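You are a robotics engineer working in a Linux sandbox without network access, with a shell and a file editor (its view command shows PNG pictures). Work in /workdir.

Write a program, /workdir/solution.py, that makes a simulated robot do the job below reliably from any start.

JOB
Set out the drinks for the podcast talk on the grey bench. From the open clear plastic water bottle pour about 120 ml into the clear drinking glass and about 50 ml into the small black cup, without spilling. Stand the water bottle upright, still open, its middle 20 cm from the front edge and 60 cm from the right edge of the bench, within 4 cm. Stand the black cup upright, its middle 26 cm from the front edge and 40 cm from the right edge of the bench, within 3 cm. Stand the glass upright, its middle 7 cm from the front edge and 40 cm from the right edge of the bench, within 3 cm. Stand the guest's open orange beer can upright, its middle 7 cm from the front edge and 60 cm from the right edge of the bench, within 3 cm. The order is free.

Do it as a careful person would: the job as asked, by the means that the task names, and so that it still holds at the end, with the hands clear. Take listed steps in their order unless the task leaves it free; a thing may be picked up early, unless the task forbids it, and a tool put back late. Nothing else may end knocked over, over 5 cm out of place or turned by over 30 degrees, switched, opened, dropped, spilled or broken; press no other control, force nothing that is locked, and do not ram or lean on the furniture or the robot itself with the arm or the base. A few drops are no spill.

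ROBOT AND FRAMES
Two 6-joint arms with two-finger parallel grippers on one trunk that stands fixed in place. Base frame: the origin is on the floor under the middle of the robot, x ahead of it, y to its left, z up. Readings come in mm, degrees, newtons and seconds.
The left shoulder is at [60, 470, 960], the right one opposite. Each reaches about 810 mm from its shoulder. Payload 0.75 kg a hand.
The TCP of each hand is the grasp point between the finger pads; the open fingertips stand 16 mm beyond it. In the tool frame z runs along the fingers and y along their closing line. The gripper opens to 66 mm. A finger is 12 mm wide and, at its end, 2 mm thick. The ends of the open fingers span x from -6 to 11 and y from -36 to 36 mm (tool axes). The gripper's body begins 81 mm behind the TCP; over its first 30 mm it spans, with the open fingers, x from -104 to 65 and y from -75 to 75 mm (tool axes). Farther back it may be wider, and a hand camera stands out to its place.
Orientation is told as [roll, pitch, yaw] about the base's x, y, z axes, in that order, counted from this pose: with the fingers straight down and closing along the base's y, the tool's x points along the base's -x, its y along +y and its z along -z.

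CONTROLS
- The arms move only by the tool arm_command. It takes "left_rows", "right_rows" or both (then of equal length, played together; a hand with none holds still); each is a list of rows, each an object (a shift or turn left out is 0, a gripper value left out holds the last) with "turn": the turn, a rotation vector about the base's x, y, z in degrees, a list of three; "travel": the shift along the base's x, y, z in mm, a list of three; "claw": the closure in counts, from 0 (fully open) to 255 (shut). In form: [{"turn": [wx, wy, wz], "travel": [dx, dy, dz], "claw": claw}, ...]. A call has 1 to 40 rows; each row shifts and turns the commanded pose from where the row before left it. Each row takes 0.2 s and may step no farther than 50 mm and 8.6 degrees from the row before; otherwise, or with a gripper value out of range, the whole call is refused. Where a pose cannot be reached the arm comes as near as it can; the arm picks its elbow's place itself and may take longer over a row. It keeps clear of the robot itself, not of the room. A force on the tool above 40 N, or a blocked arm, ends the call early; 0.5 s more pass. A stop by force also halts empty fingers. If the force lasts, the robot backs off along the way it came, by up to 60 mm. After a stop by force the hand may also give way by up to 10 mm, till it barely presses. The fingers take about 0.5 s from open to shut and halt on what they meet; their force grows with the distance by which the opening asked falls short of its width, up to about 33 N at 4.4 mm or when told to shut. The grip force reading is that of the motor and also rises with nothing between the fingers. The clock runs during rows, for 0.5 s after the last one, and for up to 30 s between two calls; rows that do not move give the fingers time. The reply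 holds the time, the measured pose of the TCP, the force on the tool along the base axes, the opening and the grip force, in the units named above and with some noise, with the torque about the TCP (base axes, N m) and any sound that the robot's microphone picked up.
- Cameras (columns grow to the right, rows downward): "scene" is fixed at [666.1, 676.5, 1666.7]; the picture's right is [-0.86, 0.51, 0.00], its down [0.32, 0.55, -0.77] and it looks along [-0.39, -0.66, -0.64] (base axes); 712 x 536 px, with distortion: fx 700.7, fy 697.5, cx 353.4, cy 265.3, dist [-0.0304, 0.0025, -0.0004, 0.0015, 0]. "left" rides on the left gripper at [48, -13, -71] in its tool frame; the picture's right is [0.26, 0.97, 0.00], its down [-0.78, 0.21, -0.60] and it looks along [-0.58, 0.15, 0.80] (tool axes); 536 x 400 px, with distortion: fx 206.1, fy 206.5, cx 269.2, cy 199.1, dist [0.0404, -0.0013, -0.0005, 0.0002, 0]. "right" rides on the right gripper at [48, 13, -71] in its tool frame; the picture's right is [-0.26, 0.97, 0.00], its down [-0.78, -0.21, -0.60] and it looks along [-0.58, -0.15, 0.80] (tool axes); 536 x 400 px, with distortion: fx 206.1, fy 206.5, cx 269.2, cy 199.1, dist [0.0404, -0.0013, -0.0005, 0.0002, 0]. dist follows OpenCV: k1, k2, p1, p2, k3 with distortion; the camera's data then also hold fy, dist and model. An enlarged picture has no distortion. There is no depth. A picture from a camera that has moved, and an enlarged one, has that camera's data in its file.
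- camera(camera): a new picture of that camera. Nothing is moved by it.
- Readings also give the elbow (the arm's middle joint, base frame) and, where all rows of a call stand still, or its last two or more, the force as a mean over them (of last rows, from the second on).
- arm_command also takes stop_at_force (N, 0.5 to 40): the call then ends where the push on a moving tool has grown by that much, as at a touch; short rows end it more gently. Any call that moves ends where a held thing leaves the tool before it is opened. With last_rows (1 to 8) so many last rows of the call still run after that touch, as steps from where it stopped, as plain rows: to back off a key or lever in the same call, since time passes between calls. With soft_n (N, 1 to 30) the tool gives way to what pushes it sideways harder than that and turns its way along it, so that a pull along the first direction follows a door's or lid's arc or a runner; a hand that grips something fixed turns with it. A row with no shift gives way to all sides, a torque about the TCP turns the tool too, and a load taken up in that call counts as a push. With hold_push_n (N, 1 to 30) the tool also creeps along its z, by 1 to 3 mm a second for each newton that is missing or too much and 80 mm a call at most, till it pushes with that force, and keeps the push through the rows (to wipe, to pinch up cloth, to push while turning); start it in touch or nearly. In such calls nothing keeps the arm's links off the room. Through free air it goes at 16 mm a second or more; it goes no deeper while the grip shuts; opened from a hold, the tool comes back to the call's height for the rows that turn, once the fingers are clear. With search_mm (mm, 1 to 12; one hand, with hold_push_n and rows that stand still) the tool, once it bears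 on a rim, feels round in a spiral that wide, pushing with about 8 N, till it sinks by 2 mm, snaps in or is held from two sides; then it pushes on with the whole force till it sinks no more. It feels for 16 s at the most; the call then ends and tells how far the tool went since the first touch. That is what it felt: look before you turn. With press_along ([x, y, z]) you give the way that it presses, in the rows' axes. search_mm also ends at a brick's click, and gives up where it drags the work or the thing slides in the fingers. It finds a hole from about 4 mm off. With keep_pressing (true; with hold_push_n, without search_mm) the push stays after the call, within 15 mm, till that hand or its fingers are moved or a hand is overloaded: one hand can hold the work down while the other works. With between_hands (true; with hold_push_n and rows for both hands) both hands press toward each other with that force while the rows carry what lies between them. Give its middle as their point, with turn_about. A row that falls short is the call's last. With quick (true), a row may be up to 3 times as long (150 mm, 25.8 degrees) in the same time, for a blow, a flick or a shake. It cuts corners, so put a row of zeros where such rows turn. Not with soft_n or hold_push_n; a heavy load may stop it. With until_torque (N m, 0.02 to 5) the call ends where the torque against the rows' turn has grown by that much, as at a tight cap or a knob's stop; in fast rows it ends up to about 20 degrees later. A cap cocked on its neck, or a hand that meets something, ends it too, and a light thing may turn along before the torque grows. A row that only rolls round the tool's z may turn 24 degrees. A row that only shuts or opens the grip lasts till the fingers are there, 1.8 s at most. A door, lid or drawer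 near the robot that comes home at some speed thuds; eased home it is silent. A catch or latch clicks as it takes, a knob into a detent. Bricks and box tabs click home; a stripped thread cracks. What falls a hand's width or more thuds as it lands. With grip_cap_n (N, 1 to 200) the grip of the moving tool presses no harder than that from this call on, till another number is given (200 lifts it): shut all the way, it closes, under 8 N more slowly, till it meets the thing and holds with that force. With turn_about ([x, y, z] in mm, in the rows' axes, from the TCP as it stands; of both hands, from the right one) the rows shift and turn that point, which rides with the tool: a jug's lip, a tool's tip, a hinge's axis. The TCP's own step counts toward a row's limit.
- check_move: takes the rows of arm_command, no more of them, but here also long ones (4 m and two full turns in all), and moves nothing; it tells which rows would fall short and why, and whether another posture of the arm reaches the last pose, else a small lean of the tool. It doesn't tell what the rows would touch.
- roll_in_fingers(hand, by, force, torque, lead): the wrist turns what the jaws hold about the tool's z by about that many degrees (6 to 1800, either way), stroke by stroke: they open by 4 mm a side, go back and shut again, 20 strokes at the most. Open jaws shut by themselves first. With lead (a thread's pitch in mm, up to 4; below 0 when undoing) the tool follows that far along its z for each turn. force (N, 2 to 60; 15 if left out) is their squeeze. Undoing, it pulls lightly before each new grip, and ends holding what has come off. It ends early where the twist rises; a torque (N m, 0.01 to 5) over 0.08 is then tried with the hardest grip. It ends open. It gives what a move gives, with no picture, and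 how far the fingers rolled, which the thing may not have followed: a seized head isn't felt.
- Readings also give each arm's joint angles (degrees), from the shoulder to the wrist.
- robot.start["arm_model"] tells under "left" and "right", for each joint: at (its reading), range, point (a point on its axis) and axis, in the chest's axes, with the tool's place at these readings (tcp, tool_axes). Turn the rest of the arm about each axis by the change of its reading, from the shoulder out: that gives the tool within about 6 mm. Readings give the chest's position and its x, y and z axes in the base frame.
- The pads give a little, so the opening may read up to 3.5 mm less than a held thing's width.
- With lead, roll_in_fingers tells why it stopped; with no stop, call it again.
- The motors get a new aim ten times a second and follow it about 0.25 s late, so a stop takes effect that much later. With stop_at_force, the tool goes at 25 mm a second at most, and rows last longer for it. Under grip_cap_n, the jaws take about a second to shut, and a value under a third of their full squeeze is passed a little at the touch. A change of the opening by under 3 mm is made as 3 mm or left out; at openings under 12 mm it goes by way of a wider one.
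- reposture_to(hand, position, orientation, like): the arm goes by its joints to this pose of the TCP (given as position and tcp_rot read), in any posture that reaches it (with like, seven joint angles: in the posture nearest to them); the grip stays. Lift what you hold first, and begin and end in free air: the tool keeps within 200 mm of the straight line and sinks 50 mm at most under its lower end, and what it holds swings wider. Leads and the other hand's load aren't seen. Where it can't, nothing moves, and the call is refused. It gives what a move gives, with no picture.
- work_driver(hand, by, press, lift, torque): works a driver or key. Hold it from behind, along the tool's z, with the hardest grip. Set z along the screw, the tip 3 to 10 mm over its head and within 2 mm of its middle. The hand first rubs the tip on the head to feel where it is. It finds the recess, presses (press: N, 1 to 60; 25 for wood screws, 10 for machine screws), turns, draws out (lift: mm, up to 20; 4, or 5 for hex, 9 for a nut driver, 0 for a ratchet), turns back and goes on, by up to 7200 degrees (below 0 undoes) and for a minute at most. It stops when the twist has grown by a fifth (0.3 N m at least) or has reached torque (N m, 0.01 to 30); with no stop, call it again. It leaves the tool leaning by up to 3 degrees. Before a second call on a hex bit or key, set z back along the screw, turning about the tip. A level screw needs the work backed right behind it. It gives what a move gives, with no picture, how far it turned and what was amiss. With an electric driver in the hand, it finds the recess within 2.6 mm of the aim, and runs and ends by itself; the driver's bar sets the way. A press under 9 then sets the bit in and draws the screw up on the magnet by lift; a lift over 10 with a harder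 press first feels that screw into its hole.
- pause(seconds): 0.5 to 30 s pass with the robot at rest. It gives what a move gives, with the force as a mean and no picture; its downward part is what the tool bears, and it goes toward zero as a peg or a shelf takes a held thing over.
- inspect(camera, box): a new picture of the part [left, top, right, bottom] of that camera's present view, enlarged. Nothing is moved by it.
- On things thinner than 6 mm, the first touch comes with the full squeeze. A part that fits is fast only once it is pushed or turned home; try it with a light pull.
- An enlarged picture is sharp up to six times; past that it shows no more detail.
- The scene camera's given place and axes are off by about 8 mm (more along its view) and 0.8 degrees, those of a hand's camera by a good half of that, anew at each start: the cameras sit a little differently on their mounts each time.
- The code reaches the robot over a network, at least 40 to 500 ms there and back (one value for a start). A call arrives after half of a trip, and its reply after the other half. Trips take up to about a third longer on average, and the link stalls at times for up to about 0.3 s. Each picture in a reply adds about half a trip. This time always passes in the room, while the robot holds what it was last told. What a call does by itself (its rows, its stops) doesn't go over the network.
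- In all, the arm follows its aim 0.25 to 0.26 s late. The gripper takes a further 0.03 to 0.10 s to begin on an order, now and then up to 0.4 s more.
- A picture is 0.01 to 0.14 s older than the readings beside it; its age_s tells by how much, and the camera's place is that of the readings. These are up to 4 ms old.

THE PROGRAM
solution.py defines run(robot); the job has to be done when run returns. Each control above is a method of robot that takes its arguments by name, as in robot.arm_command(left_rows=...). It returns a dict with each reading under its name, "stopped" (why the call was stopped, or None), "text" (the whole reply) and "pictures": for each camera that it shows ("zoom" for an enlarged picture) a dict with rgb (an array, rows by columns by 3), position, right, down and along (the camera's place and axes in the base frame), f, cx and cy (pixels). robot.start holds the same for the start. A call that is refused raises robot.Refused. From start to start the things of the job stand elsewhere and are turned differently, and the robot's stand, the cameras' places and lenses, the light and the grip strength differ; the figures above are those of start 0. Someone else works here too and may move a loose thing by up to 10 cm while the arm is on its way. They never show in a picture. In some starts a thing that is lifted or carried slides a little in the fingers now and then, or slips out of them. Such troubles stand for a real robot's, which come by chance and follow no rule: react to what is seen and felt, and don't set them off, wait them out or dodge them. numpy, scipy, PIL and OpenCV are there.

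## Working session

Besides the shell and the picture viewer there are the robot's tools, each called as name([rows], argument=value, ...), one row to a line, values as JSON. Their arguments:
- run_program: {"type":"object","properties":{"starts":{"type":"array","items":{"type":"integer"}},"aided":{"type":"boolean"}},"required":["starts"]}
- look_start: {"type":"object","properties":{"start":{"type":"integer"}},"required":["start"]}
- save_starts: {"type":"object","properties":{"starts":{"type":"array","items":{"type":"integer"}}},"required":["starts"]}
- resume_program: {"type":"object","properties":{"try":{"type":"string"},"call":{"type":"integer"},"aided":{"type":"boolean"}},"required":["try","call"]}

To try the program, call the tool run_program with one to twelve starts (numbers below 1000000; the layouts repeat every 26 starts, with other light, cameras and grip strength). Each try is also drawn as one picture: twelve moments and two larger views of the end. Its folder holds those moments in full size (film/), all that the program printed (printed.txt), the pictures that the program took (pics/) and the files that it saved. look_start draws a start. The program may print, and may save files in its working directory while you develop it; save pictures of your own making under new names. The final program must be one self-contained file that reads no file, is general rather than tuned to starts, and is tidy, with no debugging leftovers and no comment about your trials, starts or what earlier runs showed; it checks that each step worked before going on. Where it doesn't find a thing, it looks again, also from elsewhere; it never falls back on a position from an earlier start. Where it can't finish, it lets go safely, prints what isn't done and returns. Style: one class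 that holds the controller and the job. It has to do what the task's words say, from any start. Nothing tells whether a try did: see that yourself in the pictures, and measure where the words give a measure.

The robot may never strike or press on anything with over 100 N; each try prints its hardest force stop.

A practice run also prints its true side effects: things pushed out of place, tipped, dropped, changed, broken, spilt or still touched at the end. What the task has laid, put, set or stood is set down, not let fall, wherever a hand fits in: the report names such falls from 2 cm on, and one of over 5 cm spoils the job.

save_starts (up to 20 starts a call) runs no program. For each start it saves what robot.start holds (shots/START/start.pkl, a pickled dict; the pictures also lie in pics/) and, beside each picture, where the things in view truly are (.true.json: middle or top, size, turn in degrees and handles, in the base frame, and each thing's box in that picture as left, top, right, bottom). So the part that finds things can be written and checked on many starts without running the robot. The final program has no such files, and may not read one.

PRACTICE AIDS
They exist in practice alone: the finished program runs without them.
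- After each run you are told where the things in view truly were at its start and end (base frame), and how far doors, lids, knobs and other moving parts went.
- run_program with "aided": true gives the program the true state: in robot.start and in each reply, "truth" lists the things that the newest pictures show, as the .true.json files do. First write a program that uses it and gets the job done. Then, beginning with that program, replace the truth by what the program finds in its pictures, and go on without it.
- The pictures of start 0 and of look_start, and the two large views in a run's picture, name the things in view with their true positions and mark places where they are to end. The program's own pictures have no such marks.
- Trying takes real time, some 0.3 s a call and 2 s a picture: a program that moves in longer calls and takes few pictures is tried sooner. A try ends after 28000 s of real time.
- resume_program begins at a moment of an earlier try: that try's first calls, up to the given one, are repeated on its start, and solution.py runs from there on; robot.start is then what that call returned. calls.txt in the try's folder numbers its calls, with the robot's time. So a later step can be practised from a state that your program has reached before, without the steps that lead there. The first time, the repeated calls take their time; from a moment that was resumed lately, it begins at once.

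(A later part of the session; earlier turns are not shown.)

```bash
cd /workdir && cat src/30_calib* src/40_find*
```

```text
    # -------------------------------------------------------- self-calibration

    def landmarks(self, view):
        """Keypoint rays and descriptors, and the end rays of straight edges, in the camera's axes."""
        grey, mask = self.brightness(view).astype(np.uint8), self.unhidden(view, 9)
        own = dict(view, axes=np.eye(3))
        points, descriptors = cv2.SIFT_create(900, contrastThreshold=0.018).detectAndCompute(grey, mask)
        descriptors = np.sqrt(descriptors / descriptors.sum(1, keepdims=True))
        ends = cv2.createLineSegmentDetector(cv2.LSD_REFINE_STD, 0.8, 0.7, 1.5).detect(grey)[0]
        ends = ends.reshape(-1, 2, 2) + 0.125
        length = np.linalg.norm(ends[:, 0] - ends[:, 1], axis=1)
        inner = np.clip(ends[:, :1] + np.array([[0.15], [0.5], [0.85]]) * (ends[:, 1:] - ends[:, :1]),
                        0, np.array(grey.shape[::-1]) - 1).astype(int)
        ends = ends[(length > 22) & mask[inner[..., 1], inner[..., 0]].all(1)]
        return sight(own, [np.subtract(p.pt, 0.25) for p in points]), descriptors, sight(own, ends)

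    @staticmethod
    def pair_up(views, marks, gate):
        """Keypoints that look alike in two views and whose rays meet within gate degrees."""
        pairs = []
        for i, j in itertools.combinations(range(len(views)), 2):
            base = views[j]["place"] - views[i]["place"]
            one, two = marks[i][0] @ views[i]["axes"].T, marks[j][0] @ views[j]["axes"].T
            off = np.cross(unit(base), one) @ two.T
            ahead = (one @ unit(base))[:, None] - two @ unit(base)
            parallax = one @ two.T
            slack = np.radians(gate)
            possible = (np.abs(off) < slack) & (ahead > -slack) & (parallax > 0.35)
            likeness = np.where(possible, marks[i][1] @ marks[j][1].T, 0)
            second, first = np.sort(np.c_[likeness, np.zeros(len(one))], 1)[:, -2:].T
            best = likeness.argmax(1)
            sure = ((first > 0.88) & (1 - first < 0.6 * (1 - np.maximum(second, 0.8)))
                    & (likeness.argmax(0)[best] == np.arange(len(one))))
            pairs += [(i, j, *marks[i][0][k], *marks[j][0][best[k]]) for k in np.flatnonzero(sure)]
        pairs = np.array(pairs).reshape(-1, 8)
        return pairs[:, 0].astype(int), pairs[:, 1].astype(int), pairs[:, 2:5], pairs[:, 5:]

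    @staticmethod
    def fingertips(hand, views):
        """Rays, in the camera's axes, to the corners of the two open fingertips."""
        views = [view for view in views if view["camera"] == hand]
        backlit = np.percentile([view["image"].mean(2) for view in views], 80, 0).astype(np.float32)
        in_tool = dict(views[0], place=CAMERA_PLACE[hand], axes=CAMERA_AXES[hand])
        across, along = np.meshgrid(*[np.arange(-18, 18, 0.125)] * 2)
        corners = []
        for tip in FINGERTIPS:
            ray = unit(tip - CAMERA_PLACE[hand])
            sideways = unit(np.cross(ray, [1.0, 0, 0]))
            pixels = project(in_tool, tip + across[..., None] * sideways + along[..., None] * np.cross(sideways, ray))
            patch = cv2.remap(backlit, pixels.astype(np.float32), None, cv2.INTER_CUBIC)
            dark = (patch < np.percentile(patch, [4, 70]).mean()).astype(np.uint8)
            _, parts, sizes, _ = cv2.connectedComponentsWithStats(dark)
            jut = np.where(parts == 1 + sizes[1:, cv2.CC_STAT_AREA].argmax(), along - np.sign(tip[1]) * across, -np.inf)
            corners.append(pixels.reshape(-1, 2)[jut.argmax()])
        return sight(dict(in_tool, axes=np.eye(3)), corners)

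    def calibrate(self, views):
        """Finds the joints' zero errors and the cameras' mount errors from a set of views.

        The rays to one spot have to meet, most straight edges of the room run along the base's
        axes, and the fingertips are where the hand has them. Returns how many keypoint pairs agree.
        """
        marks = [self.landmarks(view) for view in views]
        owner = np.concatenate([np.full(len(mark[2]), k) for k, mark in enumerate(marks)])
        ends = np.concatenate([mark[2] for mark in marks])
        sheets, middles = np.cross(ends[:, 0], ends[:, 1]), unit(ends.sum(1))
        sharpness = np.array([view["focal"][0] for view in views]).clip(None, 400) / 206
        tips = {hand: self.fingertips(hand, views) for hand in SHOULDER}
        hand_spread = [0.8, 0.25, 0.35, 2.5, 2.5, 2.5, 4, 4, 4, 0.4, 0.4, 0.4]
        spread = np.array(hand_spread * 2 + [8, 8, 8, 0.8, 0.8, 0.8])

        def adopt(errors):
            for hand, part in (("left", errors[:12]), ("right", errors[12:24])):
                self.joint_error[hand], self.mount_error[hand] = part[:6], part[6:]
            self.mount_error["scene"] = errors[24:]
            for view in views:
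                self.correct(view)
            return np.array([view["place"] for view in views]), np.array([view["axes"] for view in views])

        def misfit(errors, first, second, one, two):
            places, axes = adopt(errors)
            one, two = np.einsum("nij,nj->ni", axes[first], one), np.einsum("nij,nj->ni", axes[second], two)
            base = unit(places[second] - places[first])
            lever = np.hypot(np.linalg.norm(np.cross(base, one), axis=1) / sharpness[second],
                             np.linalg.norm(np.cross(base, two), axis=1) / sharpness[first])
            apart = np.einsum("ni,ni->n", np.cross(base, one), two) / (lever + 0.05)
            across = np.sqrt(np.maximum(1 - np.einsum("nij,nj->ni", axes[owner], middles) ** 2, 0.02))
            skew = np.einsum("nij,nj->ni", axes[owner], sheets) / across * sharpness[owner, None] / 1.5
            astray = []
            for hand in SHOULDER:
                view = next(view for view in views if view["camera"] == hand)
                tcp, tool = forward(hand, view["joints"] + self.joint_error[hand])
                astray += [*(unit(tcp + FINGERTIPS @ tool.T - view["place"]) @ view["axes"] - tips[hand]).ravel()]
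            return np.degrees(np.r_[apart, skew[np.arange(len(skew)), np.abs(skew).argmin(1)], astray])

        errors = np.zeros(len(spread))
        adopt(errors)
        for gate, scales in ((7.0, (3.0, 2.0, 1.2, 0.8, 0.5, 0.3)), (1.0, (0.3, 0.2, 0.15)), (0.5, (0.12,) * 4)):
            pairs = self.pair_up(views, marks, gate)
            for scale in scales:
                residual = misfit(errors, *pairs)
                slope = np.array([misfit(errors + step, *pairs) - residual for step in np.diag(spread / 1000)]).T * 1000
                scale = np.repeat([scale, min(scale, 0.07 + scale / 5), 0.06], [len(pairs[0]), len(owner), 12])
                shift = np.zeros(len(spread))
                for _ in range(8):
                    weight = 1.5 / scale ** 2 / (1 + ((residual + slope @ shift) / scale) ** 2 / 2) ** 2
                    weight[-12:] = scale[-12:] ** -2
                    shift = -np.linalg.solve((slope.T * weight) @ slope + np.eye(len(spread)),
                                             (slope.T * weight) @ residual + errors / spread)
                errors = errors + shift * spread
            adopt(errors)
        return int((np.abs(misfit(errors, *pairs)[:len(pairs[0])]) < 0.2).sum())


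    # ---------------------------------------------------------- finding things

    @staticmethod
    def colours(view):
        """Maps, from 0 to 1, of the colours by which the things are known."""
        if "colours" not in view:
            image = cv2.GaussianBlur(view["image"].astype(np.float32), (0, 0), 0.6)
            red, green, blue = np.log(image + 4).transpose(2, 0, 1)
            warm, cool = red - green, blue - green
            warm, cool = warm - np.median(warm), cool - np.median(cool)
            view["colours"] = {name: np.clip(share, 0, 1).astype(np.float32) for name, share in {
                "orange": np.minimum(warm - 0.25, -cool) * 4,
                "yellow": np.minimum(-cool - 0.15, 0.55 - warm) * 3,
                "green": np.minimum(-warm - 0.08, -cool - 0.03) * 5,
                "dark": (np.percentile(green, 70) - green - 0.3) * 3 - np.abs(warm) * 3}.items()}
        return view["colours"]

    @staticmethod
    def edges(view, blur):
        """Edge strength and direction (as a doubled angle) per pixel, whatever the contrast."""
        if ("edges", blur) not in view:
            image = cv2.GaussianBlur(np.sqrt(view["image"].astype(np.float32) + 2), (0, 0), 0.5 + blur / 4)
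            gx, gy = cv2.Scharr(image, -1, 1, 0), cv2.Scharr(image, -1, 0, 1)
            tensor = np.dstack([(gx * gx - gy * gy).sum(2), 2 * (gx * gy).sum(2), (gx * gx + gy * gy).sum(2)])
            tensor = cv2.GaussianBlur(tensor, (0, 0), blur)
            usual = cv2.GaussianBlur(tensor[..., 2], (0, 0), 2 * blur + 1) + 3 * np.median(tensor[..., 2])
            view["edges", blur] = tensor[..., :2] / np.sqrt(usual * (usual + tensor[..., 2]))[..., None]
        return view["edges", blur]

    @staticmethod
    def sample(layer, pixels):
        """Values of a picture layer at an array of rows of pixels; zero outside."""
        return np.concatenate([cv2.remap(layer, part.astype(np.float32), None, cv2.INTER_LINEAR)
                               for part in np.array_split(pixels, len(pixels) // 30000 + 1)])

    def along_edges(self, view, points, tangents, blur):
        """How well the view's edges bear out a line at these points, and which points are in view."""
        pixels = project(view, points)
        way = project(view, points + tangents) - pixels
        doubled = np.stack([way[..., 1] ** 2 - way[..., 0] ** 2, -2 * way[..., 0] * way[..., 1]], -1)
        doubled /= np.linalg.norm(doubled, axis=-1, keepdims=True) + 1e-9
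        seen = self.sample(self.unhidden(view), pixels)
        return (self.sample(self.edges(view, blur), pixels) * doubled).sum(-1) * seen, seen

    def likeness(self, view, name, places, slack, frames=np.eye(3)):
        """How much the view speaks for the thing at each place (turned by frames), and how much of it is in view."""
        thing, places, to_base = THINGS[name], places[:, None], np.swapaxes(frames, -1, -2)
        offset = (view["place"] - places) @ frames * [1, 1, 0]
        near, distance = unit(offset), np.linalg.norm(offset, axis=-1, keepdims=True)
        side = np.cross(UP, near)

        def surface(radius, height, angle):
            outward = near * np.cos(angle) + side * np.sin(angle)
            return places + (outward * radius + UP * height) @ to_base, np.cross(UP, outward) @ to_base

        lines = [surface(radius, height, np.radians(np.linspace(-span, span, span // 12, endpoint=span < 170))[:, None])
                 for radius, height, span in thing["rims"]]
        radius, height = np.linspace(*thing["wall"], 6).T[..., None]
        for sign in (-1, 1):
            points = surface(radius, height, sign * np.arccos(np.minimum(radius / distance, 1)))[0]
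            lines.append((points, unit(points[:, -1:] - points[:, :1]) + 0 * points))
        scale = view["focal"][0] / np.linalg.norm(view["place"] - lines[0][0].mean((0, 1)))
        blur = float(np.clip(round(slack * scale * 2) / 2, 1, 6))
        match, seen = self.along_edges(view, *(np.concatenate(part, 1) for part in zip(*lines)), blur)
        score, shown = match.mean(1), seen.mean(1)
        for colour, radius, lowest, highest, span in thing["paint"]:
            height = np.resize([lowest, highest, (lowest + highest) / 2], 9)[:, None]
            pixels = project(view, surface(radius, height, np.radians(np.linspace(-span, span, 9))[:, None])[0])
            paint = (self.sample(self.colours(view)[colour], pixels) - 0.4) * self.sample(self.unhidden(view), pixels)
            score = score + 0.3 * paint.mean(1) / len(thing["paint"])
        return score, shown

    def search(self, views, name, middle, reach):
        """The likeliest free place of a thing within reach of middle, and its score per view that shows it."""
        def best(middle, reach, step, count):
            xs, ys = (np.arange(-half, half + 0.01, step) for half in np.broadcast_to(reach, 2))
            places = middle + np.stack(np.meshgrid(xs, ys, [0.0]), -1).reshape(-1, 3)
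            score, shown = np.hstack([
                np.sum([self.likeness(view, name, part, max(step / 2, 1.5)) for view in views], 0)
                for part in np.array_split(places, len(places) // 2000 + 1)])
            grid = score - 0.5 * THINGS[name]["sure"] * shown
            for other, place in self.at.items():
                grid[(other != name) & (np.linalg.norm(places - place, axis=1) < 55)] = -9
            grid = grid.reshape(len(ys), len(xs)).astype(np.float32)
            peaks = np.flatnonzero(grid == cv2.dilate(grid, np.ones((7, 7))))
            return [(grid.flat[k], places[k], score[k] / max(shown[k], 0.6))
                    for k in peaks[np.argsort(-grid.flat[peaks])[:count]]]

        found = max((best(peak[1], 5, 1.0, 1)[0] for peak in best(middle, reach, 4.0, 4)), key=lambda peak: peak[0])
        return best(found[1], 1.0, 0.2, 1)[0][1:]

    def find_bench(self, views):
        """The bench's front right corner, from the straight edges at the height of its top; None if unclear."""
        def support(xs, ys, way):
            points = np.stack(np.broadcast_arrays(xs, ys, BENCH), -1)
            return sum(self.along_edges(view, points, way, 1.0)[0].mean(1) for view in views)

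        xs, ys = np.arange(150.0, 450.0), np.arange(-950.0, -450.0)
        front = support(xs[:, None], np.linspace(-500, 300, 80), [0, 1, 0])
        along = xs[front.argmax()] + np.r_[np.linspace(5, 70, 40), np.linspace(80, 400, 25)]
        right = support(along, ys[:, None], [1, 0, 0])
        if min(front.max(), right.max()) < 1.5:
            return None
        return np.array([xs[front.argmax()], ys[right.argmax()], BENCH])

    def survey(self):
        """Looks the bench over, calibrates arms and cameras by those views, and finds the bench and the things."""
        views = []
        for shift in ([0] * 6, [6, 3, -3, 8, -6, -30], [-6, 3, -3, -8, 6, 30]):
            for hand, postures in SURVEY.items():
                for posture in postures:
                    self.reposture(hand, np.add(posture, shift, dtype=float))
                    views.append(self.photograph(hand))
                self.reposture(hand, REST)
            views.append(self.photograph("scene"))
            views = views[-27:]
            self.at = {}
            self.corner = self.find_bench(views) if self.calibrate(views) > 150 else None
            if self.corner is None:
                continue
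            for name in ("can", "cup", "bottle", "glass"):
                place, score = self.search(views, name, self.corner + [210, 650, 0], (200, 400))
                if score > 0.6 * THINGS[name]["sure"]:
                    self.at[name] = place
            if len(self.at) == len(THINGS):
                return
        missing = ["bench"] if self.corner is None else [name for name in THINGS if name not in self.at]
        raise RuntimeError(f"the {' and the '.join(missing)} can't be found")

    def fit(self, view, name, poses, spread):
        """Changes of about that spread with which poses(changes) matches a view best; None if nothing does."""
        chance, sure = np.random.default_rng(0), THINGS[name]["sure"]
        changes = chance.normal(size=(8000, len(spread)))
        for slack in (2.0, 1.2, 0.8, 0.5, 0.4):
            places, frames = poses(changes * spread)
            score, shown = self.likeness(view, name, places, slack, frames)
            ranks = np.argsort(0.01 * (changes ** 2).sum(1) + 0.5 * sure * shown - score)[:100]
            leaders = changes[ranks]
            first, second, third = leaders[chance.integers(100, size=(3, 2000))]
            changes = np.vstack([leaders, first + (second - third) * chance.uniform(0, 0.7, (2000, 1))])
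        return leaders[0] * spread if score[ranks[0]] > 0.8 * sure * max(shown[ranks[0]], 0.6) else None

    def watch(self, hand, name, leeway):
        """A hand camera's close view of a thing, and where its foot is in that view; None if not within leeway."""
        height, expected = THINGS[name]["height"], self.at[name]
        view = self.enlarge(hand, expected + UP * 0.55 * height, 0.32 * height + 44)
        shift = self.fit(view, name, lambda shifts: (expected + shifts, np.eye(3)), [10, 10, 5])
        return view, expected + shift if shift is not None and np.hypot(*shift[:2]) < leeway else None

    def look_out(self, hand, aside=0.0):
        """Holds a hand high and drawn in, its camera towards the things."""
        waist = bearing(self.corner + [170, 540, 0] - SHOULDER[hand]) + aside
        self.travel(hand, np.r_[waist, REST[1:]])

    def refresh(self):
        """Looks with all free cameras where the things stand now; returns the names of those that weren't seen."""
        views = [self.enlarge(camera, self.corner + [190, 580, 60], 330) for camera in ("left", "right", "scene")
                 if self.hold is None or self.hold["hand"] != camera]
        unseen = []
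        for name, last in list(self.at.items()):
            place, score = self.search(views, name, last, 8)
            if score < 1.3 * THINGS[name]["sure"]:
                elsewhere, better = self.search(views, name, last, 130)
                if better > score + 0.1:
                    place, score = elsewhere, better
            if score > THINGS[name]["sure"]:
                self.at[name] = place
            else:
                unseen.append(name)
        return unseen

    def look_round(self):
        """Finds all things anew, from several sides if need be."""
        unseen = set(self.at)
        for aside in (0, -20, 20):
            for hand in SHOULDER:
                self.look_out(hand, aside)
            unseen &= set(self.refresh())
            if not unseen:
                return
        self.survey()
```

```bash
cd /workdir && cat src/50_plan* src/60_carry*
```

```text
    # ---------------------------------------------------------------- planning

    @staticmethod
    def balls(hand, q, opening=66):
        """Balls that cover an arm's fingers, hand and forearm."""
        elbow, wrist, tcp, axes = links(hand, q)
        finger = FINGER_BALLS + [0, opening / 2, 0, 0]
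        local = np.vstack([finger, finger * [1, -1, 1, 1], HAND_BALLS])
        return np.vstack([np.c_[tcp + local[:, :3] @ axes.T, local[:, 3]],
                          np.linspace(np.r_[wrist, 42], np.r_[elbow, 42], 6)[1:]])

    def clearance(self, balls, ignore=(), boxes=KEEP_OUT):
        """The smallest gap between the balls and the things, the bench and what stands behind."""
        centres, radii = balls[:, :3] - self.corner, balls[:, 3]
        outside = np.maximum(boxes[:, :1] - centres, centres - boxes[:, 1:])
        gaps = [*(np.linalg.norm(np.maximum(outside, 0), axis=2) + np.minimum(outside.max(2), 0))]
        for name, place in self.at.items():
            if name not in ignore:
                aside = np.hypot(*(balls[:, :2] - place[:2]).T) - THINGS[name]["radius"]
                above = centres[:, 2] - THINGS[name]["height"]
                gaps.append(np.hypot(aside.clip(0), above.clip(0)) + np.minimum(np.maximum(aside, above), 0))
        return (np.array(gaps) - radii).min()

    @staticmethod
    def apart(balls, others):
        return (np.linalg.norm(balls[:, None, :3] - others[:, :3], axis=2) - balls[:, None, 3] - others[:, 3]).min()

    def travel(self, hand, q):
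        """Takes an empty hand to a posture, by way of drawn-in ones where the direct way is tight."""
        start = self.joints(hand)
        other = "left" if hand == "right" else "right"
        others = self.balls(other, self.joints(other))
        leave, arrive = np.r_[start[0], REST[1:3], start[3:]], np.r_[q[0], REST[1:3], q[3:]]

        def room(way):
            swept = np.vstack([self.balls(hand, a + (b - a) * share) for a, b in zip([start] + way, way)
                               for share in np.linspace(0.08, 1, 12)])
            return min(self.clearance(swept), self.apart(swept, others), 45) - 4 * len(way)

        for posture in max(([q], [leave, q], [arrive, q], [leave, arrive, q]), key=room):
            self.reposture(hand, posture)

    @staticmethod
    def holding(hold, foot, azimuth, tip=np.zeros(3)):
        """Tool pose for a held thing with its foot at a place, tipped by a rotation vector."""
        frame = turn(tip) @ turn([0, 0, azimuth])
        return foot + frame @ hold["offset"], frame @ hold["axes"]

    def room_for(self, name, foot, tip=np.zeros(3), ignore=()):
        """The clearance of a thing itself, with its foot at a place."""
        spine = np.linspace(16, THINGS[name]["height"] - 20, 7)[:, None] * turn(tip)[:, 2]
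        return self.clearance(np.c_[foot + spine, np.full(7, THINGS[name]["radius"])], [name, *ignore], KEEP_OUT[1:])

    def carrying(self, hold, foot, azimuth, tip=np.zeros(3), ignore=()):
        """The posture for a held thing's pose, and the clearance of the arm and the thing there."""
        name, hand = hold["name"], hold["hand"]
        q = inverse(hand, *self.holding(hold, foot, azimuth, tip), hold["branch"])
        if joint_room(q) < 4:
            return None, -np.inf
        arm = self.balls(hand, q, hold["widths"][1])
        return q, min(self.clearance(arm, [name]), self.room_for(name, foot, tip, ignore))

    def swung(self, hold, start, azimuth, foot):
        """The azimuth with which waist and wrist alone bring a far thing from start to a nearer foot.

        None where the elbow is bent enough to draw the thing in, or where foot is no nearer.
        """
        hand = hold["hand"]
        q = self.carrying(hold, start + UP * LIFT, azimuth)[0]
        if q is None or q[2] >= hold["bend"]:
            return None
        wrist = links(hand, q)[1]
        arm, reach, before, after = (np.hypot(*side[:2]) for side in (
            wrist - SHOULDER[hand], start - wrist, start - SHOULDER[hand], foot - SHOULDER[hand]))
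        if after > before:
            return None
        swing = np.degrees(np.arccos(np.clip((after ** 2 + reach ** 2 - arm ** 2) / (2 * after * reach), -1, 1)))
        side = np.sign(bearing(start - wrist) - bearing(start - SHOULDER[hand]))
        return azimuth + bearing(foot - SHOULDER[hand]) + side * swing - bearing(start - wrist)

    def stations(self, hold, foot, azimuth):
        """Tool places on the way in to a thing, the last one being the grasp, and the tool's axes."""
        place, axes = self.holding(hold, foot, azimuth)
        return [place - axes[:, 2] * back + UP * up for back, up in hold["stations"]] + [place], axes

    def merit(self, hold, foot, azimuth):
        """The clearance of the open hand's way in to a thing, and its joints' room."""
        hand = hold["hand"]
        places, axes = self.stations(hold, foot, azimuth)
        way = [a + (b - a) * share for a, b in zip(places, places[1:]) for share in (0, 0.33, 0.67)] + places[-1:]
        postures = [inverse(hand, place, axes, hold["branch"]) for place in way]
        room = min(min(joint_room(q), np.inf if q is None else q[2] - 24) for q in postures)
        if room < 4 or np.abs(np.diff(postures, axis=0)).max() > 45:
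            return -np.inf, room
        swept = np.vstack([self.balls(hand, q, hold["opening"]) for q in postures])
        return self.clearance(swept, [hold["name"]]), room

    def azimuths(self, hold, foot, least):
        """(score, azimuth) of the ways to stand the hand at a thing with at least that clearance, best first."""
        found = []
        for swing in range(-50, 51, 10):
            azimuth = bearing(foot - SHOULDER[hold["hand"]]) + hold["swing"] + swing
            clearance, room = self.merit(hold, foot, azimuth)
            if clearance >= least:
                stretch = max(hold["bend"] - self.carrying(hold, foot, azimuth)[0][2], 0)
                found.append((min(clearance, 25) + 0.6 * min(room, 12) - 0.08 * abs(swing) - 0.5 * stretch, azimuth))
        return sorted(found, reverse=True)

    def route(self, hold, start, start_azimuth, end, end_azimuth, lift=LIFT):
        """Postures that carry a thing low over the bench and round the others; None if there's no way."""
        shoulder, cell = SHOULDER[hold["hand"]], 16.0
        swings = start_azimuth - bearing(start - shoulder), end_azimuth - bearing(end - shoulder)
        far = self.swung(hold, start, start_azimuth, end) is not None

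        def distances(foot):
            return np.linalg.norm([foot - start, foot - end], axis=1) + 1e-6

        def posture(foot):
            azimuth = self.swung(hold, start, start_azimuth, foot) if far else None
            if azimuth is None:
                swing = swings[0] if far else np.average(swings, weights=1 / distances(foot))
                azimuth = bearing(foot - shoulder) + swing
            return self.carrying(hold, foot + UP * min(lift, LIFT + 2 * distances(foot).min()), azimuth)

        ends = np.array([posture(start)[1], posture(end)[1]])
        if (ends < [-15, 5]).any():
            return None
        lowest = np.minimum(self.corner + [45, 60, 0], start)
        queue, seen = [(0.0, 0.0, [(0, 0)])], {(0, 0): 0.0}
        while queue:
            _, cost, path = heapq.heappop(queue)
            if np.linalg.norm(start[:2] + cell * np.array(path[-1]) - end[:2]) < 1.5 * cell:
                feet = np.vstack([start + cell * np.c_[path, np.zeros(len(path))], end])
                feet[1:-1] = (feet[:-2] + 2 * feet[1:-1] + feet[2:]) / 4
                postures = [posture(foot)[0] for foot in feet]
                sound = all(q is not None for q in postures) and np.abs(np.diff(postures, axis=0)).max() < 35
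                return postures if sound else None
            for step in itertools.product((-1, 0, 1), repeat=2):
                near = (path[-1][0] + step[0], path[-1][1] + step[1])
                foot = start + cell * np.array([*near, 0])
                if near in seen or (foot < lowest).any():
                    continue
                q, seen[near] = posture(foot)
                if seen[near] >= min(10, *(ends - 2 + distances(foot) / 5)):
                    tightness = max(40 - seen[near], 0) / 8 + max(14 - joint_room(q), 0) / 3
                    price = cost + cell * np.hypot(*step) * (1 + tightness)
                    heapq.heappush(queue, (price + np.linalg.norm(foot - end), price, path + [near]))
        return None

    def plan(self, name, goal, **limits):
        """A hold, and azimuths at both ends, with which a thing can be taken to goal; None if none."""
        grip = {**GRIPS[name], **limits}
        if self.room_for(name, goal) < 12:
            return None
        for hand in grip["hands"]:
            options = []
            for (rank, dip), offset in itertools.product(enumerate(grip["dips"]), grip["offsets"]):
                hold = {**grip, "name": name, "hand": hand, "offset": np.array(offset, float), "axes": pointing(0, dip)}
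                starts = self.azimuths(hold, self.at[name], 4)[:3]
                ends = self.azimuths(hold, goal, 12)[:2] if starts else []
                for score, first in starts:
                    last = self.swung(hold, self.at[name], first, goal)
                    if last is None:
                        options += [(score + end[0] - 3 * rank, hold, first, end[1]) for end in ends]
                    elif self.merit(hold, goal, last)[0] >= 12:
                        options.append((score - 3 * rank - 30, hold, first, last))
            for _, hold, first, last in sorted(options, key=lambda option: -option[0])[:6]:
                if self.route(hold, self.at[name], first, goal, last) is not None:
                    return hold, first, last
        return None

    def pouring_plan(self, name, goal):
        """Like plan, but with a hold that is good for pouring, and an elbow free to draw the thing in."""
        plan = self.plan(name, goal, hands=["right"], dips=GRIPS[name]["dips"][:1])
        return plan if plan and self.swung(plan[0], self.at[name], plan[1], goal) is None else None

    def goal(self, name):
        return self.corner + [*GOALS[name][:2], 0]

    def would_plan(self, planner, name, other, spot):
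        """Whether a planner would get a thing to its goal with the other on a spot, or gone if that is None."""
        actual = self.at
        self.at = {key: place for key, place in {**actual, other: spot}.items() if place is not None}
        plan = planner(name, self.goal(name))
        self.at = actual
        return plan is not None

    def next_move(self, names, planner):
        """The thing to move next, and where to, so that a planner gets one of names to its goal; None if none."""
        for name in names:
            if planner(name, self.goal(name)):
                return name, self.goal(name)
        pairs = sorted(itertools.product(THINGS, names),
                       key=lambda pair: (pair[0] not in names, pair[0] == pair[1], GRIPS[pair[0]]["load"]))
        for other, name in pairs:
            if other != name and not self.would_plan(planner, name, other, None):
                continue
            taken = [place for key, place in self.at.items() if key != other] + [self.goal(name)] * (other != name)
            nearest = sorted(self.corner + SPARE_SPOTS, key=lambda spot: np.linalg.norm(spot - self.at[other]))
            free = [spot for spot in [self.goal(other)] + nearest if np.linalg.norm(spot - taken, axis=1).min() > 105]
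            for spot in free[:25]:
                if self.plan(other, spot) and self.would_plan(planner, name, other, spot):
                    return other, spot
        return None

    # ---------------------------------------------------------------- carrying

    def holds(self):
        """Whether the jaws still stand as they do on the held thing."""
        narrowest, widest = self.hold["widths"]
        return narrowest < self.opening(self.hold["hand"]) < widest

    def foot(self):
        """Where the held thing's foot is over the bench, and the hand's azimuth."""
        place, axes = self.pose(self.hold["hand"])
        frame = axes @ self.hold["axes"].T
        return np.r_[(place - frame @ self.hold["offset"])[:2], BENCH], bearing(frame[:, 0])

    def fit_hold(self, witness=None):
        """Sees how the bottle has slid and swayed in the jaws, and corrects the hold by that.

        The hand's own camera tells the slide. A witness, a camera that faces the neck, tells the sway better.
        """
        hold, best = self.hold, np.zeros(6)
        tcp, tool = self.pose(hold["hand"])
        frame = tool @ hold["axes"].T

        def poses(changes):
            frames = frame @ Rotation.from_rotvec((best + changes)[:, 3:], degrees=True).as_matrix()
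            return tcp - (frames @ (hold["offset"] + (best + changes)[:, :3])[..., None])[..., 0], frames

        views = [(self.photograph(hold["hand"]), [6, 0.8, 15, 0, 4, 0])]
        if witness:
            views.append((self.enlarge(witness, tcp + frame @ (UP * 200 - hold["offset"]), 60), [0, 0, 0, 2, 3, 0]))
        for view, spread in views:
            change = self.fit(view, "bottle", poses, spread)
            best += 0 if change is None else change
        best[3] = 0
        (foot,), (frame,) = poses(np.zeros((1, 6)))
        self.hold = {**hold, "offset": (tcp - foot) @ frame, "axes": frame.T @ tool}

    def sits_well(self):
        """Whether the bottle still sits in the jaws near enough as it was taken to pour with it."""
        slide = self.hold["offset"] - GRIPS["bottle"]["offsets"][0]
        sway = turn_vector(self.hold["axes"] @ pointing(0, GRIPS["bottle"]["dips"][0]).T)
        return np.abs(slide).max() < 24 and np.linalg.norm(sway) < 14

    def pick(self, hold, azimuth):
        """Looks, grips a thing and lifts it a little. False, with the hand clear again, if that failed."""
        name, hand, expected = hold["name"], hold["hand"], dict(self.at)
        places, axes = self.stations(hold, self.at[name], azimuth)
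        self.look_out("left" if hand == "right" else "right")
        self.travel(hand, inverse(hand, places[0], axes, hold["branch"]))
        unseen = self.refresh()
        if name in unseen or any(np.linalg.norm(self.at[key] - expected[key]) > 15 for key in expected):
            return False

        place = self.watch(hand, name, 20)[1] if self.move(hand, places[1], axes, step=25, within=4) else None
        if place is None:
            self.move(hand, places[0], axes)
            return False

        self.at[name] = place = np.r_[place[:2], BENCH]
        places, axes = self.stations(hold, place, azimuth)
        arrived = (self.move(hand, places[2], axes, step=15, within=1.0, width=hold["opening"])
                   and self.watch(hand, name, 11)[1] is not None and self.move(hand, places[3], axes, step=5))
        if not arrived:
            self.withdraw(hold, places[3])
            return False

        self.hold = {**hold, "offset": np.r_[hold["offset"][:2], self.pose(hand)[0][2] - BENCH]}
        del self.at[name]
        self.grip(hand, 0)
        if self.holds():
            self.load[hand] = hold["load"]
            if self.move(hand, *self.holding(self.hold, place + UP * LIFT, azimuth), step=5, within=4) and self.holds():
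                return True
        self.put_down()
        return False

    def transport(self, end, azimuth):
        """Carries the held thing low to over a place. False if there's no way or it didn't get there."""
        hold, hand = self.hold, self.hold["hand"]
        ends = *self.foot(), end, azimuth
        postures = self.route(hold, *ends) or self.route(hold, *ends, lift=3 * LIFT)
        if postures is None or not self.follow(hand, postures) or not self.holds():
            return False
        if hold["name"] == "bottle":
            self.fit_hold()
        return self.move(hand, *self.holding(self.hold, end + UP * LIFT, azimuth), step=8, within=3) and self.holds()

    def put_down(self):
        """Sets down what is held where it is, opens, and draws the hand back."""
        hold, hand = self.hold, self.hold["hand"]
        foot, azimuth = self.foot()
        if self.holds():
            self.move(hand, *self.holding(hold, foot + UP * 12, azimuth), step=4)
            self.touching = True
            self.move(hand, *self.holding(hold, foot - UP * 3, azimuth), step=3)
            self.touching = False
        self.load[hand] = 0.0
        self.grip(hand, hold["opening"])
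        self.hold, self.at[hold["name"]] = None, foot
        self.withdraw(hold, self.pose(hand)[0])

    def withdraw(self, hold, grasp):
        """Draws the open hand back from where it grasped, the way it came in."""
        hand, axes = hold["hand"], self.pose(hold["hand"])[1]
        far, near, over = (grasp - axes[:, 2] * back + UP * up for back, up in hold["stations"])
        self.move(hand, over, axes, step=6)
        self.move(hand, near, axes, step=15)
        self.move(hand, far, axes, step=25, width=66)

    def carry(self, name, goal):
        """One attempt at taking a thing to a place; the things are looked for afterwards."""
        hold, first, last = self.plan(name, goal)
        if self.pick(hold, first):
            self.transport(goal, last)
            self.put_down()
        self.look_round()

    def misplaced(self, names):
        """Those that stand too far from their goals. A filled vessel is left alone for as long as it may be."""
        return [name for name in names if np.linalg.norm(self.at[name] - self.goal(name))
                > (0.75 if self.poured.get(name) else 0.55) * GOALS[name][2]]

    def arrange(self, names):
        """Stands things on their goals, moving aside what is in the way."""
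        for _ in range(10):
            move = self.next_move(self.misplaced(names), self.plan) if self.misplaced(names) else None
            if move is None:
                break
            self.carry(*move)
        if self.misplaced(names):
            raise RuntimeError(f"the {' and the '.join(self.misplaced(names))} can't be placed")
```

```bash
cd /workdir && cat src/70_pour* src/80_job* src/99_run*; cat dev/dbg.py; cat dev/x.sh dev/final.sh dev/e18.py dev/tc.py
```

```text
    # ----------------------------------------------------------------- pouring

    def tipped(self, name, stance, tilt):
        """The bottle's foot, azimuth and tip for a tilt on the way from beside a vessel to over it."""
        azimuth, toward = stance[0], heading(sum(stance))
        tip = np.cross(UP, toward) * tilt
        cosine, sine = max(np.cos(np.radians(tilt)), 0), np.sin(np.radians(tilt))
        height = max(74, THINGS[name]["height"] + 16 + 45 * cosine, LIFT + 212.5 * cosine + 16 * sine)
        lip = self.at[name] + UP * height - toward * np.interp(tilt, [0, 40], [114, -2])
        return lip - turn(tip) @ (UP * 212.5 + toward * 10.8), azimuth, tip

    def stances(self, hold, name):
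        """The (azimuth, turn from it to the vessel) from which the bottle can pour into a vessel, best first."""
        found = []
        for swing, side in itertools.product(range(-30, 36, 5), (80, 75, 70, 65, 85)):
            stance = bearing(self.at[name] - SHOULDER["right"]) + swing, side
            postures, clearances = zip(*(self.carrying(hold, *self.tipped(name, stance, tilt), ignore=[name])
                                         for tilt in range(0, 99, 7)))
            if min(clearances) >= 8 and np.abs(np.diff(postures, axis=0)).max() < 25:
                room = min(*clearances, 20) + 0.5 * min(*map(joint_room, postures), 20)
                found.append((room - 0.1 * abs(swing) - 0.02 * (side - 75) ** 2, stance))
        return [stance for _, stance in sorted(found, reverse=True)]

    def vantage(self, name, stance):
        """A posture from which the left camera sees the water in a vessel, clear of the pouring arm."""
        busy = np.vstack([self.balls("right", self.carrying(self.hold, *self.tipped(name, stance, tilt))[0])
                          for tilt in range(0, 99, 14)])
        target, options = self.at[name] + UP * 0.8 * THINGS[name]["height"], []
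        for (rank, elevation), distance, aside, roll, branch in itertools.product(
                enumerate(WATER[name]["elevations"]), range(260, 521, 40),
                (0, -15, 15), (0, -60, 60, -120, 120), (1, -1)):
            ray = heading(bearing(SHOULDER["left"] - target) + aside) + UP * np.tan(np.radians(elevation))
            eye = target + unit(ray) * distance
            q = inverse("left", *self.looking("left", eye, target, roll, 27), branch)
            if joint_room(q) > 10 and q[2] > 35:
                balls, sightline = self.balls("left", q), np.linspace(np.r_[target, 40], np.r_[eye, 10], 12)
                room = min(self.clearance(balls), self.apart(balls, busy) - 30)
                if room > 25 and self.clearance(sightline, [name], KEEP_OUT[1:]) > 0:
                    strain = np.abs(q[3:] - REST[3:]).sum()
                    options.append((min(room, 50) - 10 * rank - distance / 10 - strain / 20, q))
        if not options:
            raise RuntimeError(f"there is no place from which to watch the {name}")
        return max(options, key=lambda option: option[0])[1]

    def water_edge(self, view, name, place):
        """Heights in a vessel, and how strongly the far edge of a water surface shows at each."""
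        bore = BORES[name]
        heights = np.arange(bore[0][0], bore[0][1], 0.25)
        outward = np.array([heading(bearing(place - view["place"]) + angle) for angle in range(-50, 51)])
        wall = place + np.interp(heights, *bore)[:, None, None] * outward + heights[:, None, None] * UP
        tint = np.log(view["image"].astype(np.float32) + 4) @ np.float32(WATER[name]["tint"])
        unrolled = cv2.blur(self.sample(tint, project(view, wall)), (9, 1))
        kernel = np.r_[np.ones(6), 0, -np.ones(6)][:, None] / 6
        steps = cv2.filter2D(unrolled, -1, kernel, borderType=cv2.BORDER_REPLICATE)
        if name == "cup":
            at_rim = wall - place + (view["place"] - wall) * (
                (place[2] + bore[0][1] - wall[..., 2:]) / (view["place"][2] - wall[..., 2:]))
            steps[(np.hypot(at_rim[..., 0], at_rim[..., 1]) > bore[1][1] - 3.5) & (at_rim @ outward[50] < 0)] = np.nan
        steps[(np.isfinite(steps).sum(1) < 30) | (heights > bore[0][1] - 3)] = 0
        return heights, np.nanpercentile(steps, 35, axis=1)

    def tilt(self, stance):
        """How far the held bottle is tipped towards the vessel."""
        axis = self.pose("right")[1] @ self.hold["axes"][2]
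        return np.degrees(np.arctan2(axis @ heading(sum(stance)), axis[2]))

    def tip_to(self, name, stance, tilt):
        """Tips the bottle, easing off towards the end. False if that can't be done, or it was stopped or lost."""
        way = tilt - self.tilt(stance)
        short = np.r_[0, np.cumsum(np.minimum(0.3 + 0.12 * np.arange(60), 3))]
        tilts = tilt - np.sign(way) * short[short <= abs(way)][::-1]
        postures = [self.carrying(self.hold, *self.tipped(name, stance, angle))[0] for angle in tilts]
        return all(q is not None for q in postures) and self.follow("right", postures) and self.holds()

    def gauge(self, name, background, sip):
        """What a vessel holds after a sip, read once its water has come to rest; None if the vessel is gone."""
        had, readings = self.poured[name], []
        for _ in range(5):
            self.state = self.robot.pause(seconds=1.5)
            view, place = self.watch("left", name, 25)
            if place is None:
                return None
            heights, steps = self.water_edge(view, name, place)
            contents = np.array([content(name, height) for height in heights])
            steps = (steps - background) * (contents > had - 15) * (contents < had + 90)
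            if steps.max() > WATER[name]["step"]:
                readings.append(contents[steps.argmax()])
            elif had < 10 and not readings:
                return had
            if len(readings) > 1 and abs(readings[-1] - readings[-2]) < 3:
                return np.mean(readings[-2:])
        return np.median(readings) if readings else had + sip

    def dose(self, name, stance):
        """Pours sip by sip, tipping the bottle back after each, until a vessel has its drink.

        brink is what the bottle retains at the tilt where it begins to drip. Since the water
        is slow to run out, a sip needs more tilt than its volume alone would ask for.
        """
        tilts = np.arange(55.0, 103.0)
        retention = np.array([retained(tilt) for tilt in tilts])
        for tilt in (0, np.interp(-90 - self.brink, -retention, tilts)):
            if not self.tip_to(name, stance, tilt):
                return
            view, place = self.watch("left", name, 25)
            if place is None:
                return
            across = unit(np.cross(UP, place - view["place"]))
            self.at[name] = self.at[name] + across * (across @ (place - self.at[name]))
        background = self.water_edge(view, name, place)[1].clip(0, None) * (self.poured[name] == 0)
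        self.brink += 30
        while name in self.unserved():
            self.fit_hold("left")
            if not self.sits_well():
                return
            if self.brink < retention[-1] + 5:
                raise RuntimeError("the bottle is empty")
            sip = np.clip(0.6 * (DRINKS[name] - self.poured[name]), 4, WATER[name]["sip"])
            if not self.tip_to(name, stance, np.interp(1.7 * sip - self.brink, -retention, tilts)):
                return
            self.state = self.robot.pause(seconds=1.5)
            tilt = self.tilt(stance)
            if not self.tip_to(name, stance, tilt - 3.5):
                return
            poured = self.gauge(name, background, sip)
            if poured is None:
                return
            self.brink = retained(tilt) + 0.7 * max(poured - self.poured[name], 0)
            self.poured[name] = poured

    def pour(self, name):
        """Takes the held bottle to a vessel, pours, and rights it again. False if that was cut short."""
        hold = self.hold
        ways = [(self.tipped(name, stance, 0)[0] - UP * LIFT, stance) for stance in self.stances(hold, name)[:8]]
        if not ways:
            return False
        beside, stance = next((way for way in ways if self.route(hold, *self.foot(), way[0], way[1][0])), ways[0])
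        if not self.transport(beside, stance[0]) or not self.sits_well():
            return False
        self.travel("left", self.vantage(name, stance))
        try:
            self.dose(name, stance)
        finally:
            if self.holds() and not self.tip_to(name, stance, 0):
                self.hold = hold
                self.tip_to(name, stance, 0)
        self.look_out("left")
        if name in self.unserved():
            self.refresh()
        return name not in self.unserved() and self.holds()

    def unserved(self):
        return [name for name in DRINKS if self.poured[name] < DRINKS[name] - 3]

    def serve(self):
        """One attempt at fetching the bottle, pouring what is still wanted and standing it on its place."""
        goal = self.goal("bottle")
        for _ in range(5):
            plan = self.pouring_plan("bottle", goal)
            if plan:
                break
            move = self.next_move(["bottle"], self.pouring_plan) or self.next_move(["bottle"], self.plan)
            if move is None:
                break
            self.carry(*move)
        if plan is None:
            raise RuntimeError("there is no clear way to fetch the bottle")
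        hold, first, last = plan
        if self.pick(hold, first):
            for name in self.unserved():
                if not self.pour(name):
                    break
            if self.holds():
                self.transport(goal, last)
            self.put_down()
        self.look_round()

    # ----------------------------------------------------------------- the job

    def work(self):
        """Places the empty vessels, pours into them where they stand, and then places bottle and can."""
        self.survey()
        self.look_round()
        for _ in range(5):
            if self.unserved():
                self.arrange(["cup", "glass"])
                self.serve()
        self.arrange(["bottle"])
        self.arrange(list(THINGS))

    def let_go(self):
        """Sets down whatever is held, and lifts both hands clear and open."""
        try:
            if self.hold is not None:
                self.put_down()
            for hand in SHOULDER if self.corner is not None else ():
                self.look_out(hand)
                self.grip(hand, 66)
        except (RuntimeError, self.robot.Refused) as trouble:
            print(f"While letting go: {trouble}.")

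    def undone(self):
        """What is still to do, in words."""
        astray = [name for name in THINGS if name not in self.at or self.misplaced([name])]
        return ([f"the {name} has {self.poured[name]:.0f} of its {DRINKS[name]:.0f} ml" for name in self.unserved()]
                + [f"the {name} isn't on its place" for name in astray])

    def run(self):
        for _ in range(4):
            try:
                self.work()
                break
            except (RuntimeError, self.robot.Refused) as trouble:
                print(f"Interrupted: {trouble}.")
                self.let_go()
            if self.hold is not None:
                break
        if self.undone():
            print(f"Not done: {'; '.join(self.undone())}.")
        else:
            print(f"Done: {self.poured['glass']:.0f} ml in the glass, {self.poured['cup']:.0f} ml in the cup.")


def run(robot):
    DrinksJob(robot).run()

import pickle
np.set_printoptions(suppress=True,linewidth=200,precision=1)
_LOG=[]
def lp(*a): _LOG.append(' '.join(str(np.round(x,2) if isinstance(x,(float,np.floating)) else x) for x in a))
NAMES={'bottle':'water bottle','glass':'glass','cup':'mixing cup','can':'open beer can'}
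CAL={10:dict(right=[5.6,1.8,-2,-.5,0,.2,-.4,-.1,.5,1.7,-1.4,1.5],left=[-3.3,.8,-5.2,.3,.3,0,1.1,-.2,0,-2.9,-.7,.5]),
     4:dict(right=[-.9,-.6,2.5,.1,-.1,-.2,.6,-.1,-.2,-1.8,-1.6,-1.5],left=[-1.9,-2.3,7,.4,-.2,.2,0,-.3,.3,-.2,.7,2.8])}
class Spy:
    def __init__(s,r): s.r=r; s.truth={}; s.n=0; s.Refused=r.Refused; s.start=r.start; s.take(r.start)
    def take(s,x):
        for t in x.get('truth') or []: s.truth[t['name']]=t
        if 'time_s' in x: s.t=x['time_s']
        return x
    def __getattr__(s,k):
        def f(**a):
            s.n+=1; x=s.take(getattr(s.r,k)(**a))
            if x.get('stopped'): lp('STOPPED',s.n,x['stopped'])
            for l in x['text'].split('\n'):
                if any(w in l for w in('sound','reach','short','slip','left the','heard')): lp('TEXT',s.n,l[:200])
            return x
        return f
class Dbg(DrinksJob):
    def __init__(s,robot):
        super().__init__(Spy(robot)); s.views=[]; s.tag=''
    def restore(s,run):
        c=pickle.load(open(f'/workdir/runs/{run}/cal.pkl','rb')); s.joint_error,s.mount_error=c['je'],c['me']; s.corner=c.get('corner'); s.at=c.get('at',{})
        s.robot.start=dict(s.robot.start,pictures={c:s.robot.camera(camera=c)['pictures'][c] for c in('left','right','scene')})
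        for h in SHOULDER: s.command[h]=s.read_joints(h)
    def cal(s,k):
        for h in SHOULDER: s.mount_error[h]=np.array(CAL[k][h][:6],float); s.joint_error[h]=np.array(CAL[k][h][6:],float)
    def photograph(s,camera,box=None):
        v=super().photograph(camera,box); v['tag']=s.tag; v['box']=box; v['call']=s.robot.n; v['truth']=dict(s.robot.truth); v['t']=s.robot.t
        v['tool']={h:s.pose(h) for h in SHOULDER}; v['width']={h:s.opening(h) for h in SHOULDER}; s.views.append(v)
        for o in s.views[:-(30 if s.tag=='survey' and len(s.views)<20 else 4)]:
            for k in [k for k in o if not isinstance(k,str) or k=='colours']: del o[k]
        return v
    def move(s,hand,place,axes,*a,**k):
        n=s.robot.n; r=super().move(hand,place,axes,*a,**k); p,R=s.pose(hand)
        lp(f'#{s.robot.n} t{s.robot.t} move',hand[0],s.robot.n-n,place,'miss',p-place,turn_vector(R@axes.T),'q',s.joints(hand).round(0),'w',s.opening(hand),'F%d'%np.linalg.norm(s.state[hand+'_wrist_force'])); return r
    def grip(s,hand,width):
        r=super().grip(hand,width); lp(f'#{s.robot.n} grip',hand[0],width,'->',s.opening(hand),s.state[hand+'_grip_force'],s.pose(hand)[0]); return r
    def search(s,views,name,middle,reach,*a,**k):
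        p,sc=super().search(views,name,middle,reach,*a,**k); t=s.robot.truth.get(NAMES[name])
        lp(f'   search {name} v{len(s.views)-1} n{len(views)} r{np.max(reach)}',p[:2],'%.2f'%sc,'err',(p[:2]-t['centre'][:2]) if t else None); return p,sc
    def find_bench(s,views):
        c=super().find_bench(views); t=s.robot.truth.get('face towel'); lp('bench',c,np.array(t['centre'][:2])-[231,174] if t else None); return c
    def calibrate(s,views):
        k=super().calibrate(views); lp('calib',k,s.joint_error,s.mount_error); return k
    def pick(s,hold,az):
        s.tag='pick '+hold['name']; lp('PICK',hold['name'],hold['offset'],'dip',np.degrees(np.arcsin(-hold['axes'][2,2])),'az',az); r=super().pick(hold,az); lp('PICKED',r); s.tr(hold['name']); s.tag='after '+hold['name']; return r
    def transport(s,end,az):
        r=super().transport(end,az); lp('TRANSPORTED',r,end); s.tr(s.hold['name']); return r
    def put_down(s):
        n=s.hold['name']; super().put_down(); lp('PUT',n,s.at[n]); s.tr(n)
    def reposture(s,hand,q):
        super().reposture(hand,q); lp(f'#{s.robot.n} t{s.robot.t} repost',hand[0],q.round(0),'miss',s.joints(hand)-q)
    def fit_hold(s,w=None):
        t=s.tag; s.tag='fit' if w else 'fit0'; super().fit_hold(w); s.tag=t; h=s.hold; p,R=s.pose(h['hand']); F=R@h['axes'].T; T=s.robot.truth.get(NAMES[h['name']]); H=THINGS[h['name']]['height']
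        lp('   fit','v',len(s.views)-1,'off',h['offset'],'lean',turn_vector(h['axes']@pointing(0,10).T),'mid err',(p+F@(UP*H/2-h['offset'])-T['centre']) if T else None,'tilt %.1f'%np.degrees(np.arccos(F[2,2])),T and T['tilt'])
    def tip_to(s,name,st,t):
        r=super().tip_to(name,st,t); p,R=s.pose('right'); F=R@s.hold['axes'].T; lip=p+F@(UP*212.5-s.hold['offset']); lip=lip+turn(s.tipped(name,st,t)[2])@heading(sum(st))*10.8-s.at[name]
        lp(f'#{s.robot.n} t{s.robot.t} tip',name,'%.1f -> %.1f'%(t,s.tilt(st)),r,'lip',np.array([lip@heading(sum(st)),lip@heading(sum(st)+90),lip[2]]),'poured %.0f'%s.poured[name],'R %.0f brink %.0f'%(retained(s.tilt(st)),s.brink),'w',s.opening('right')); return r
    def water_edge(s,v,n,p):
        h,S=super().water_edge(v,n,p); k=S.argmax(); v['vessel']=(n,p); lp('   water v',len(s.views)-1,'h %.2f step %.3f second %.3f ml %.0f'%(h[k],S[k],S[np.abs(h-h[k])>3].max(),content(n,h[k]))); return h,S
    def watch(s,h,n,l):
        t=s.tag; s.tag=f'watch{l} '+n; r=super().watch(h,n,l); s.tag=t
        T=s.robot.truth.get(NAMES[n]); lp('WATCH' if l<22 else '   watch',l,n,'v',len(s.views)-1,None if r[1] is None else r[1]-s.at[n],'err',r[1]-np.r_[T['centre'][:2],BENCH] if T and r[1] is not None else None)
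        return r
    def vantage(s,n,st):
        q=super().vantage(n,st); lp('POUR',n,'stance',np.array(st),'swing %.0f'%(st[0]-bearing(s.at[n]-SHOULDER['right'])),'vantage',q); return q
    def txy(s,n): return np.r_[s.robot.truth[NAMES[n]]['centre'][:2],BENCH]
    def tr(s,n):
        t=s.robot.truth.get(NAMES[n])
        if t: lp('   truth',n,t['centre'],'tilt',t['tilt'],'yaw',t['yaw'],t['foot_top_z'])
    def save(s):
        pickle.dump([{k:x for k,x in v.items() if isinstance(k,str) and k!='colours'} for v in s.views],open('views.pkl','wb')); open('log.txt','w').write('\n'.join(_LOG)+'\n')
        pickle.dump(dict(je=s.joint_error,me=s.mount_error,corner=s.corner,at=s.at,hold=s.hold,poured=s.poured),open('cal.pkl','wb'))
def run(robot):
    d=Dbg(robot)
    try: body(d)
    except Exception:
        import traceback; lp(traceback.format_exc()); print(traceback.format_exc()[-600:])
    finally: d.save()
#!/bin/sh
# experiment build: src parts (without the tail) + dbg + dev/$1.py
cd /workdir; cat $(ls src/*.py | grep -v 99_) dev/dbg.py > dev/core.py; cat dev/core.py dev/$1.py > solution.py; python3 -m py_compile solution.py
#!/bin/sh
cd /workdir; cat $(ls src/*.py | grep -v 99_) dev/dbg.py > dev/core.py; cat src/*.py | cat -s > /tmp/f.py
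python3 - <<'P'
import re
s=''.join(open(f).read() for f in sorted(__import__('glob').glob('/workdir/src/*.py')))
s=re.sub(r'\n\n\n+(    )',r'\n\n\1',s); open('/workdir/solution.py','w').write(s)
P
python3 -m py_compile solution.py && md5sum solution.py && wc -l solution.py
def body(d):
    d.tag='survey'; d.run()
    print({n:(d.at[n]-d.goal(n))[:2].round() for n in d.at})
import sys,time; sys.path.insert(0,'/workdir/dev')
from geo import *
class R0: start={}
def calibrated(run,n=None):
    V=[v for v in load(run) if v['tag'].startswith('survey')][:n]; J=DrinksJob(R0()); t=time.time(); k=J.calibrate(V); J.k=k; J.dt=time.time()-t; return J,V
def cached(run):
    f=glob.glob(f'/workdir/runs/{run}*')[0]; V=load(run); J=DrinksJob(R0())
    if os.path.exists(f+'/mycal.pkl'):
        J.joint_error,J.mount_error=pickle.load(open(f+'/mycal.pkl','rb'))
        for v in V: J.correct(v)
    else: c=pickle.load(open(f+'/cal.pkl','rb')); J.joint_error,J.mount_error=c['je'],c['me']
    return J,V
import os
```

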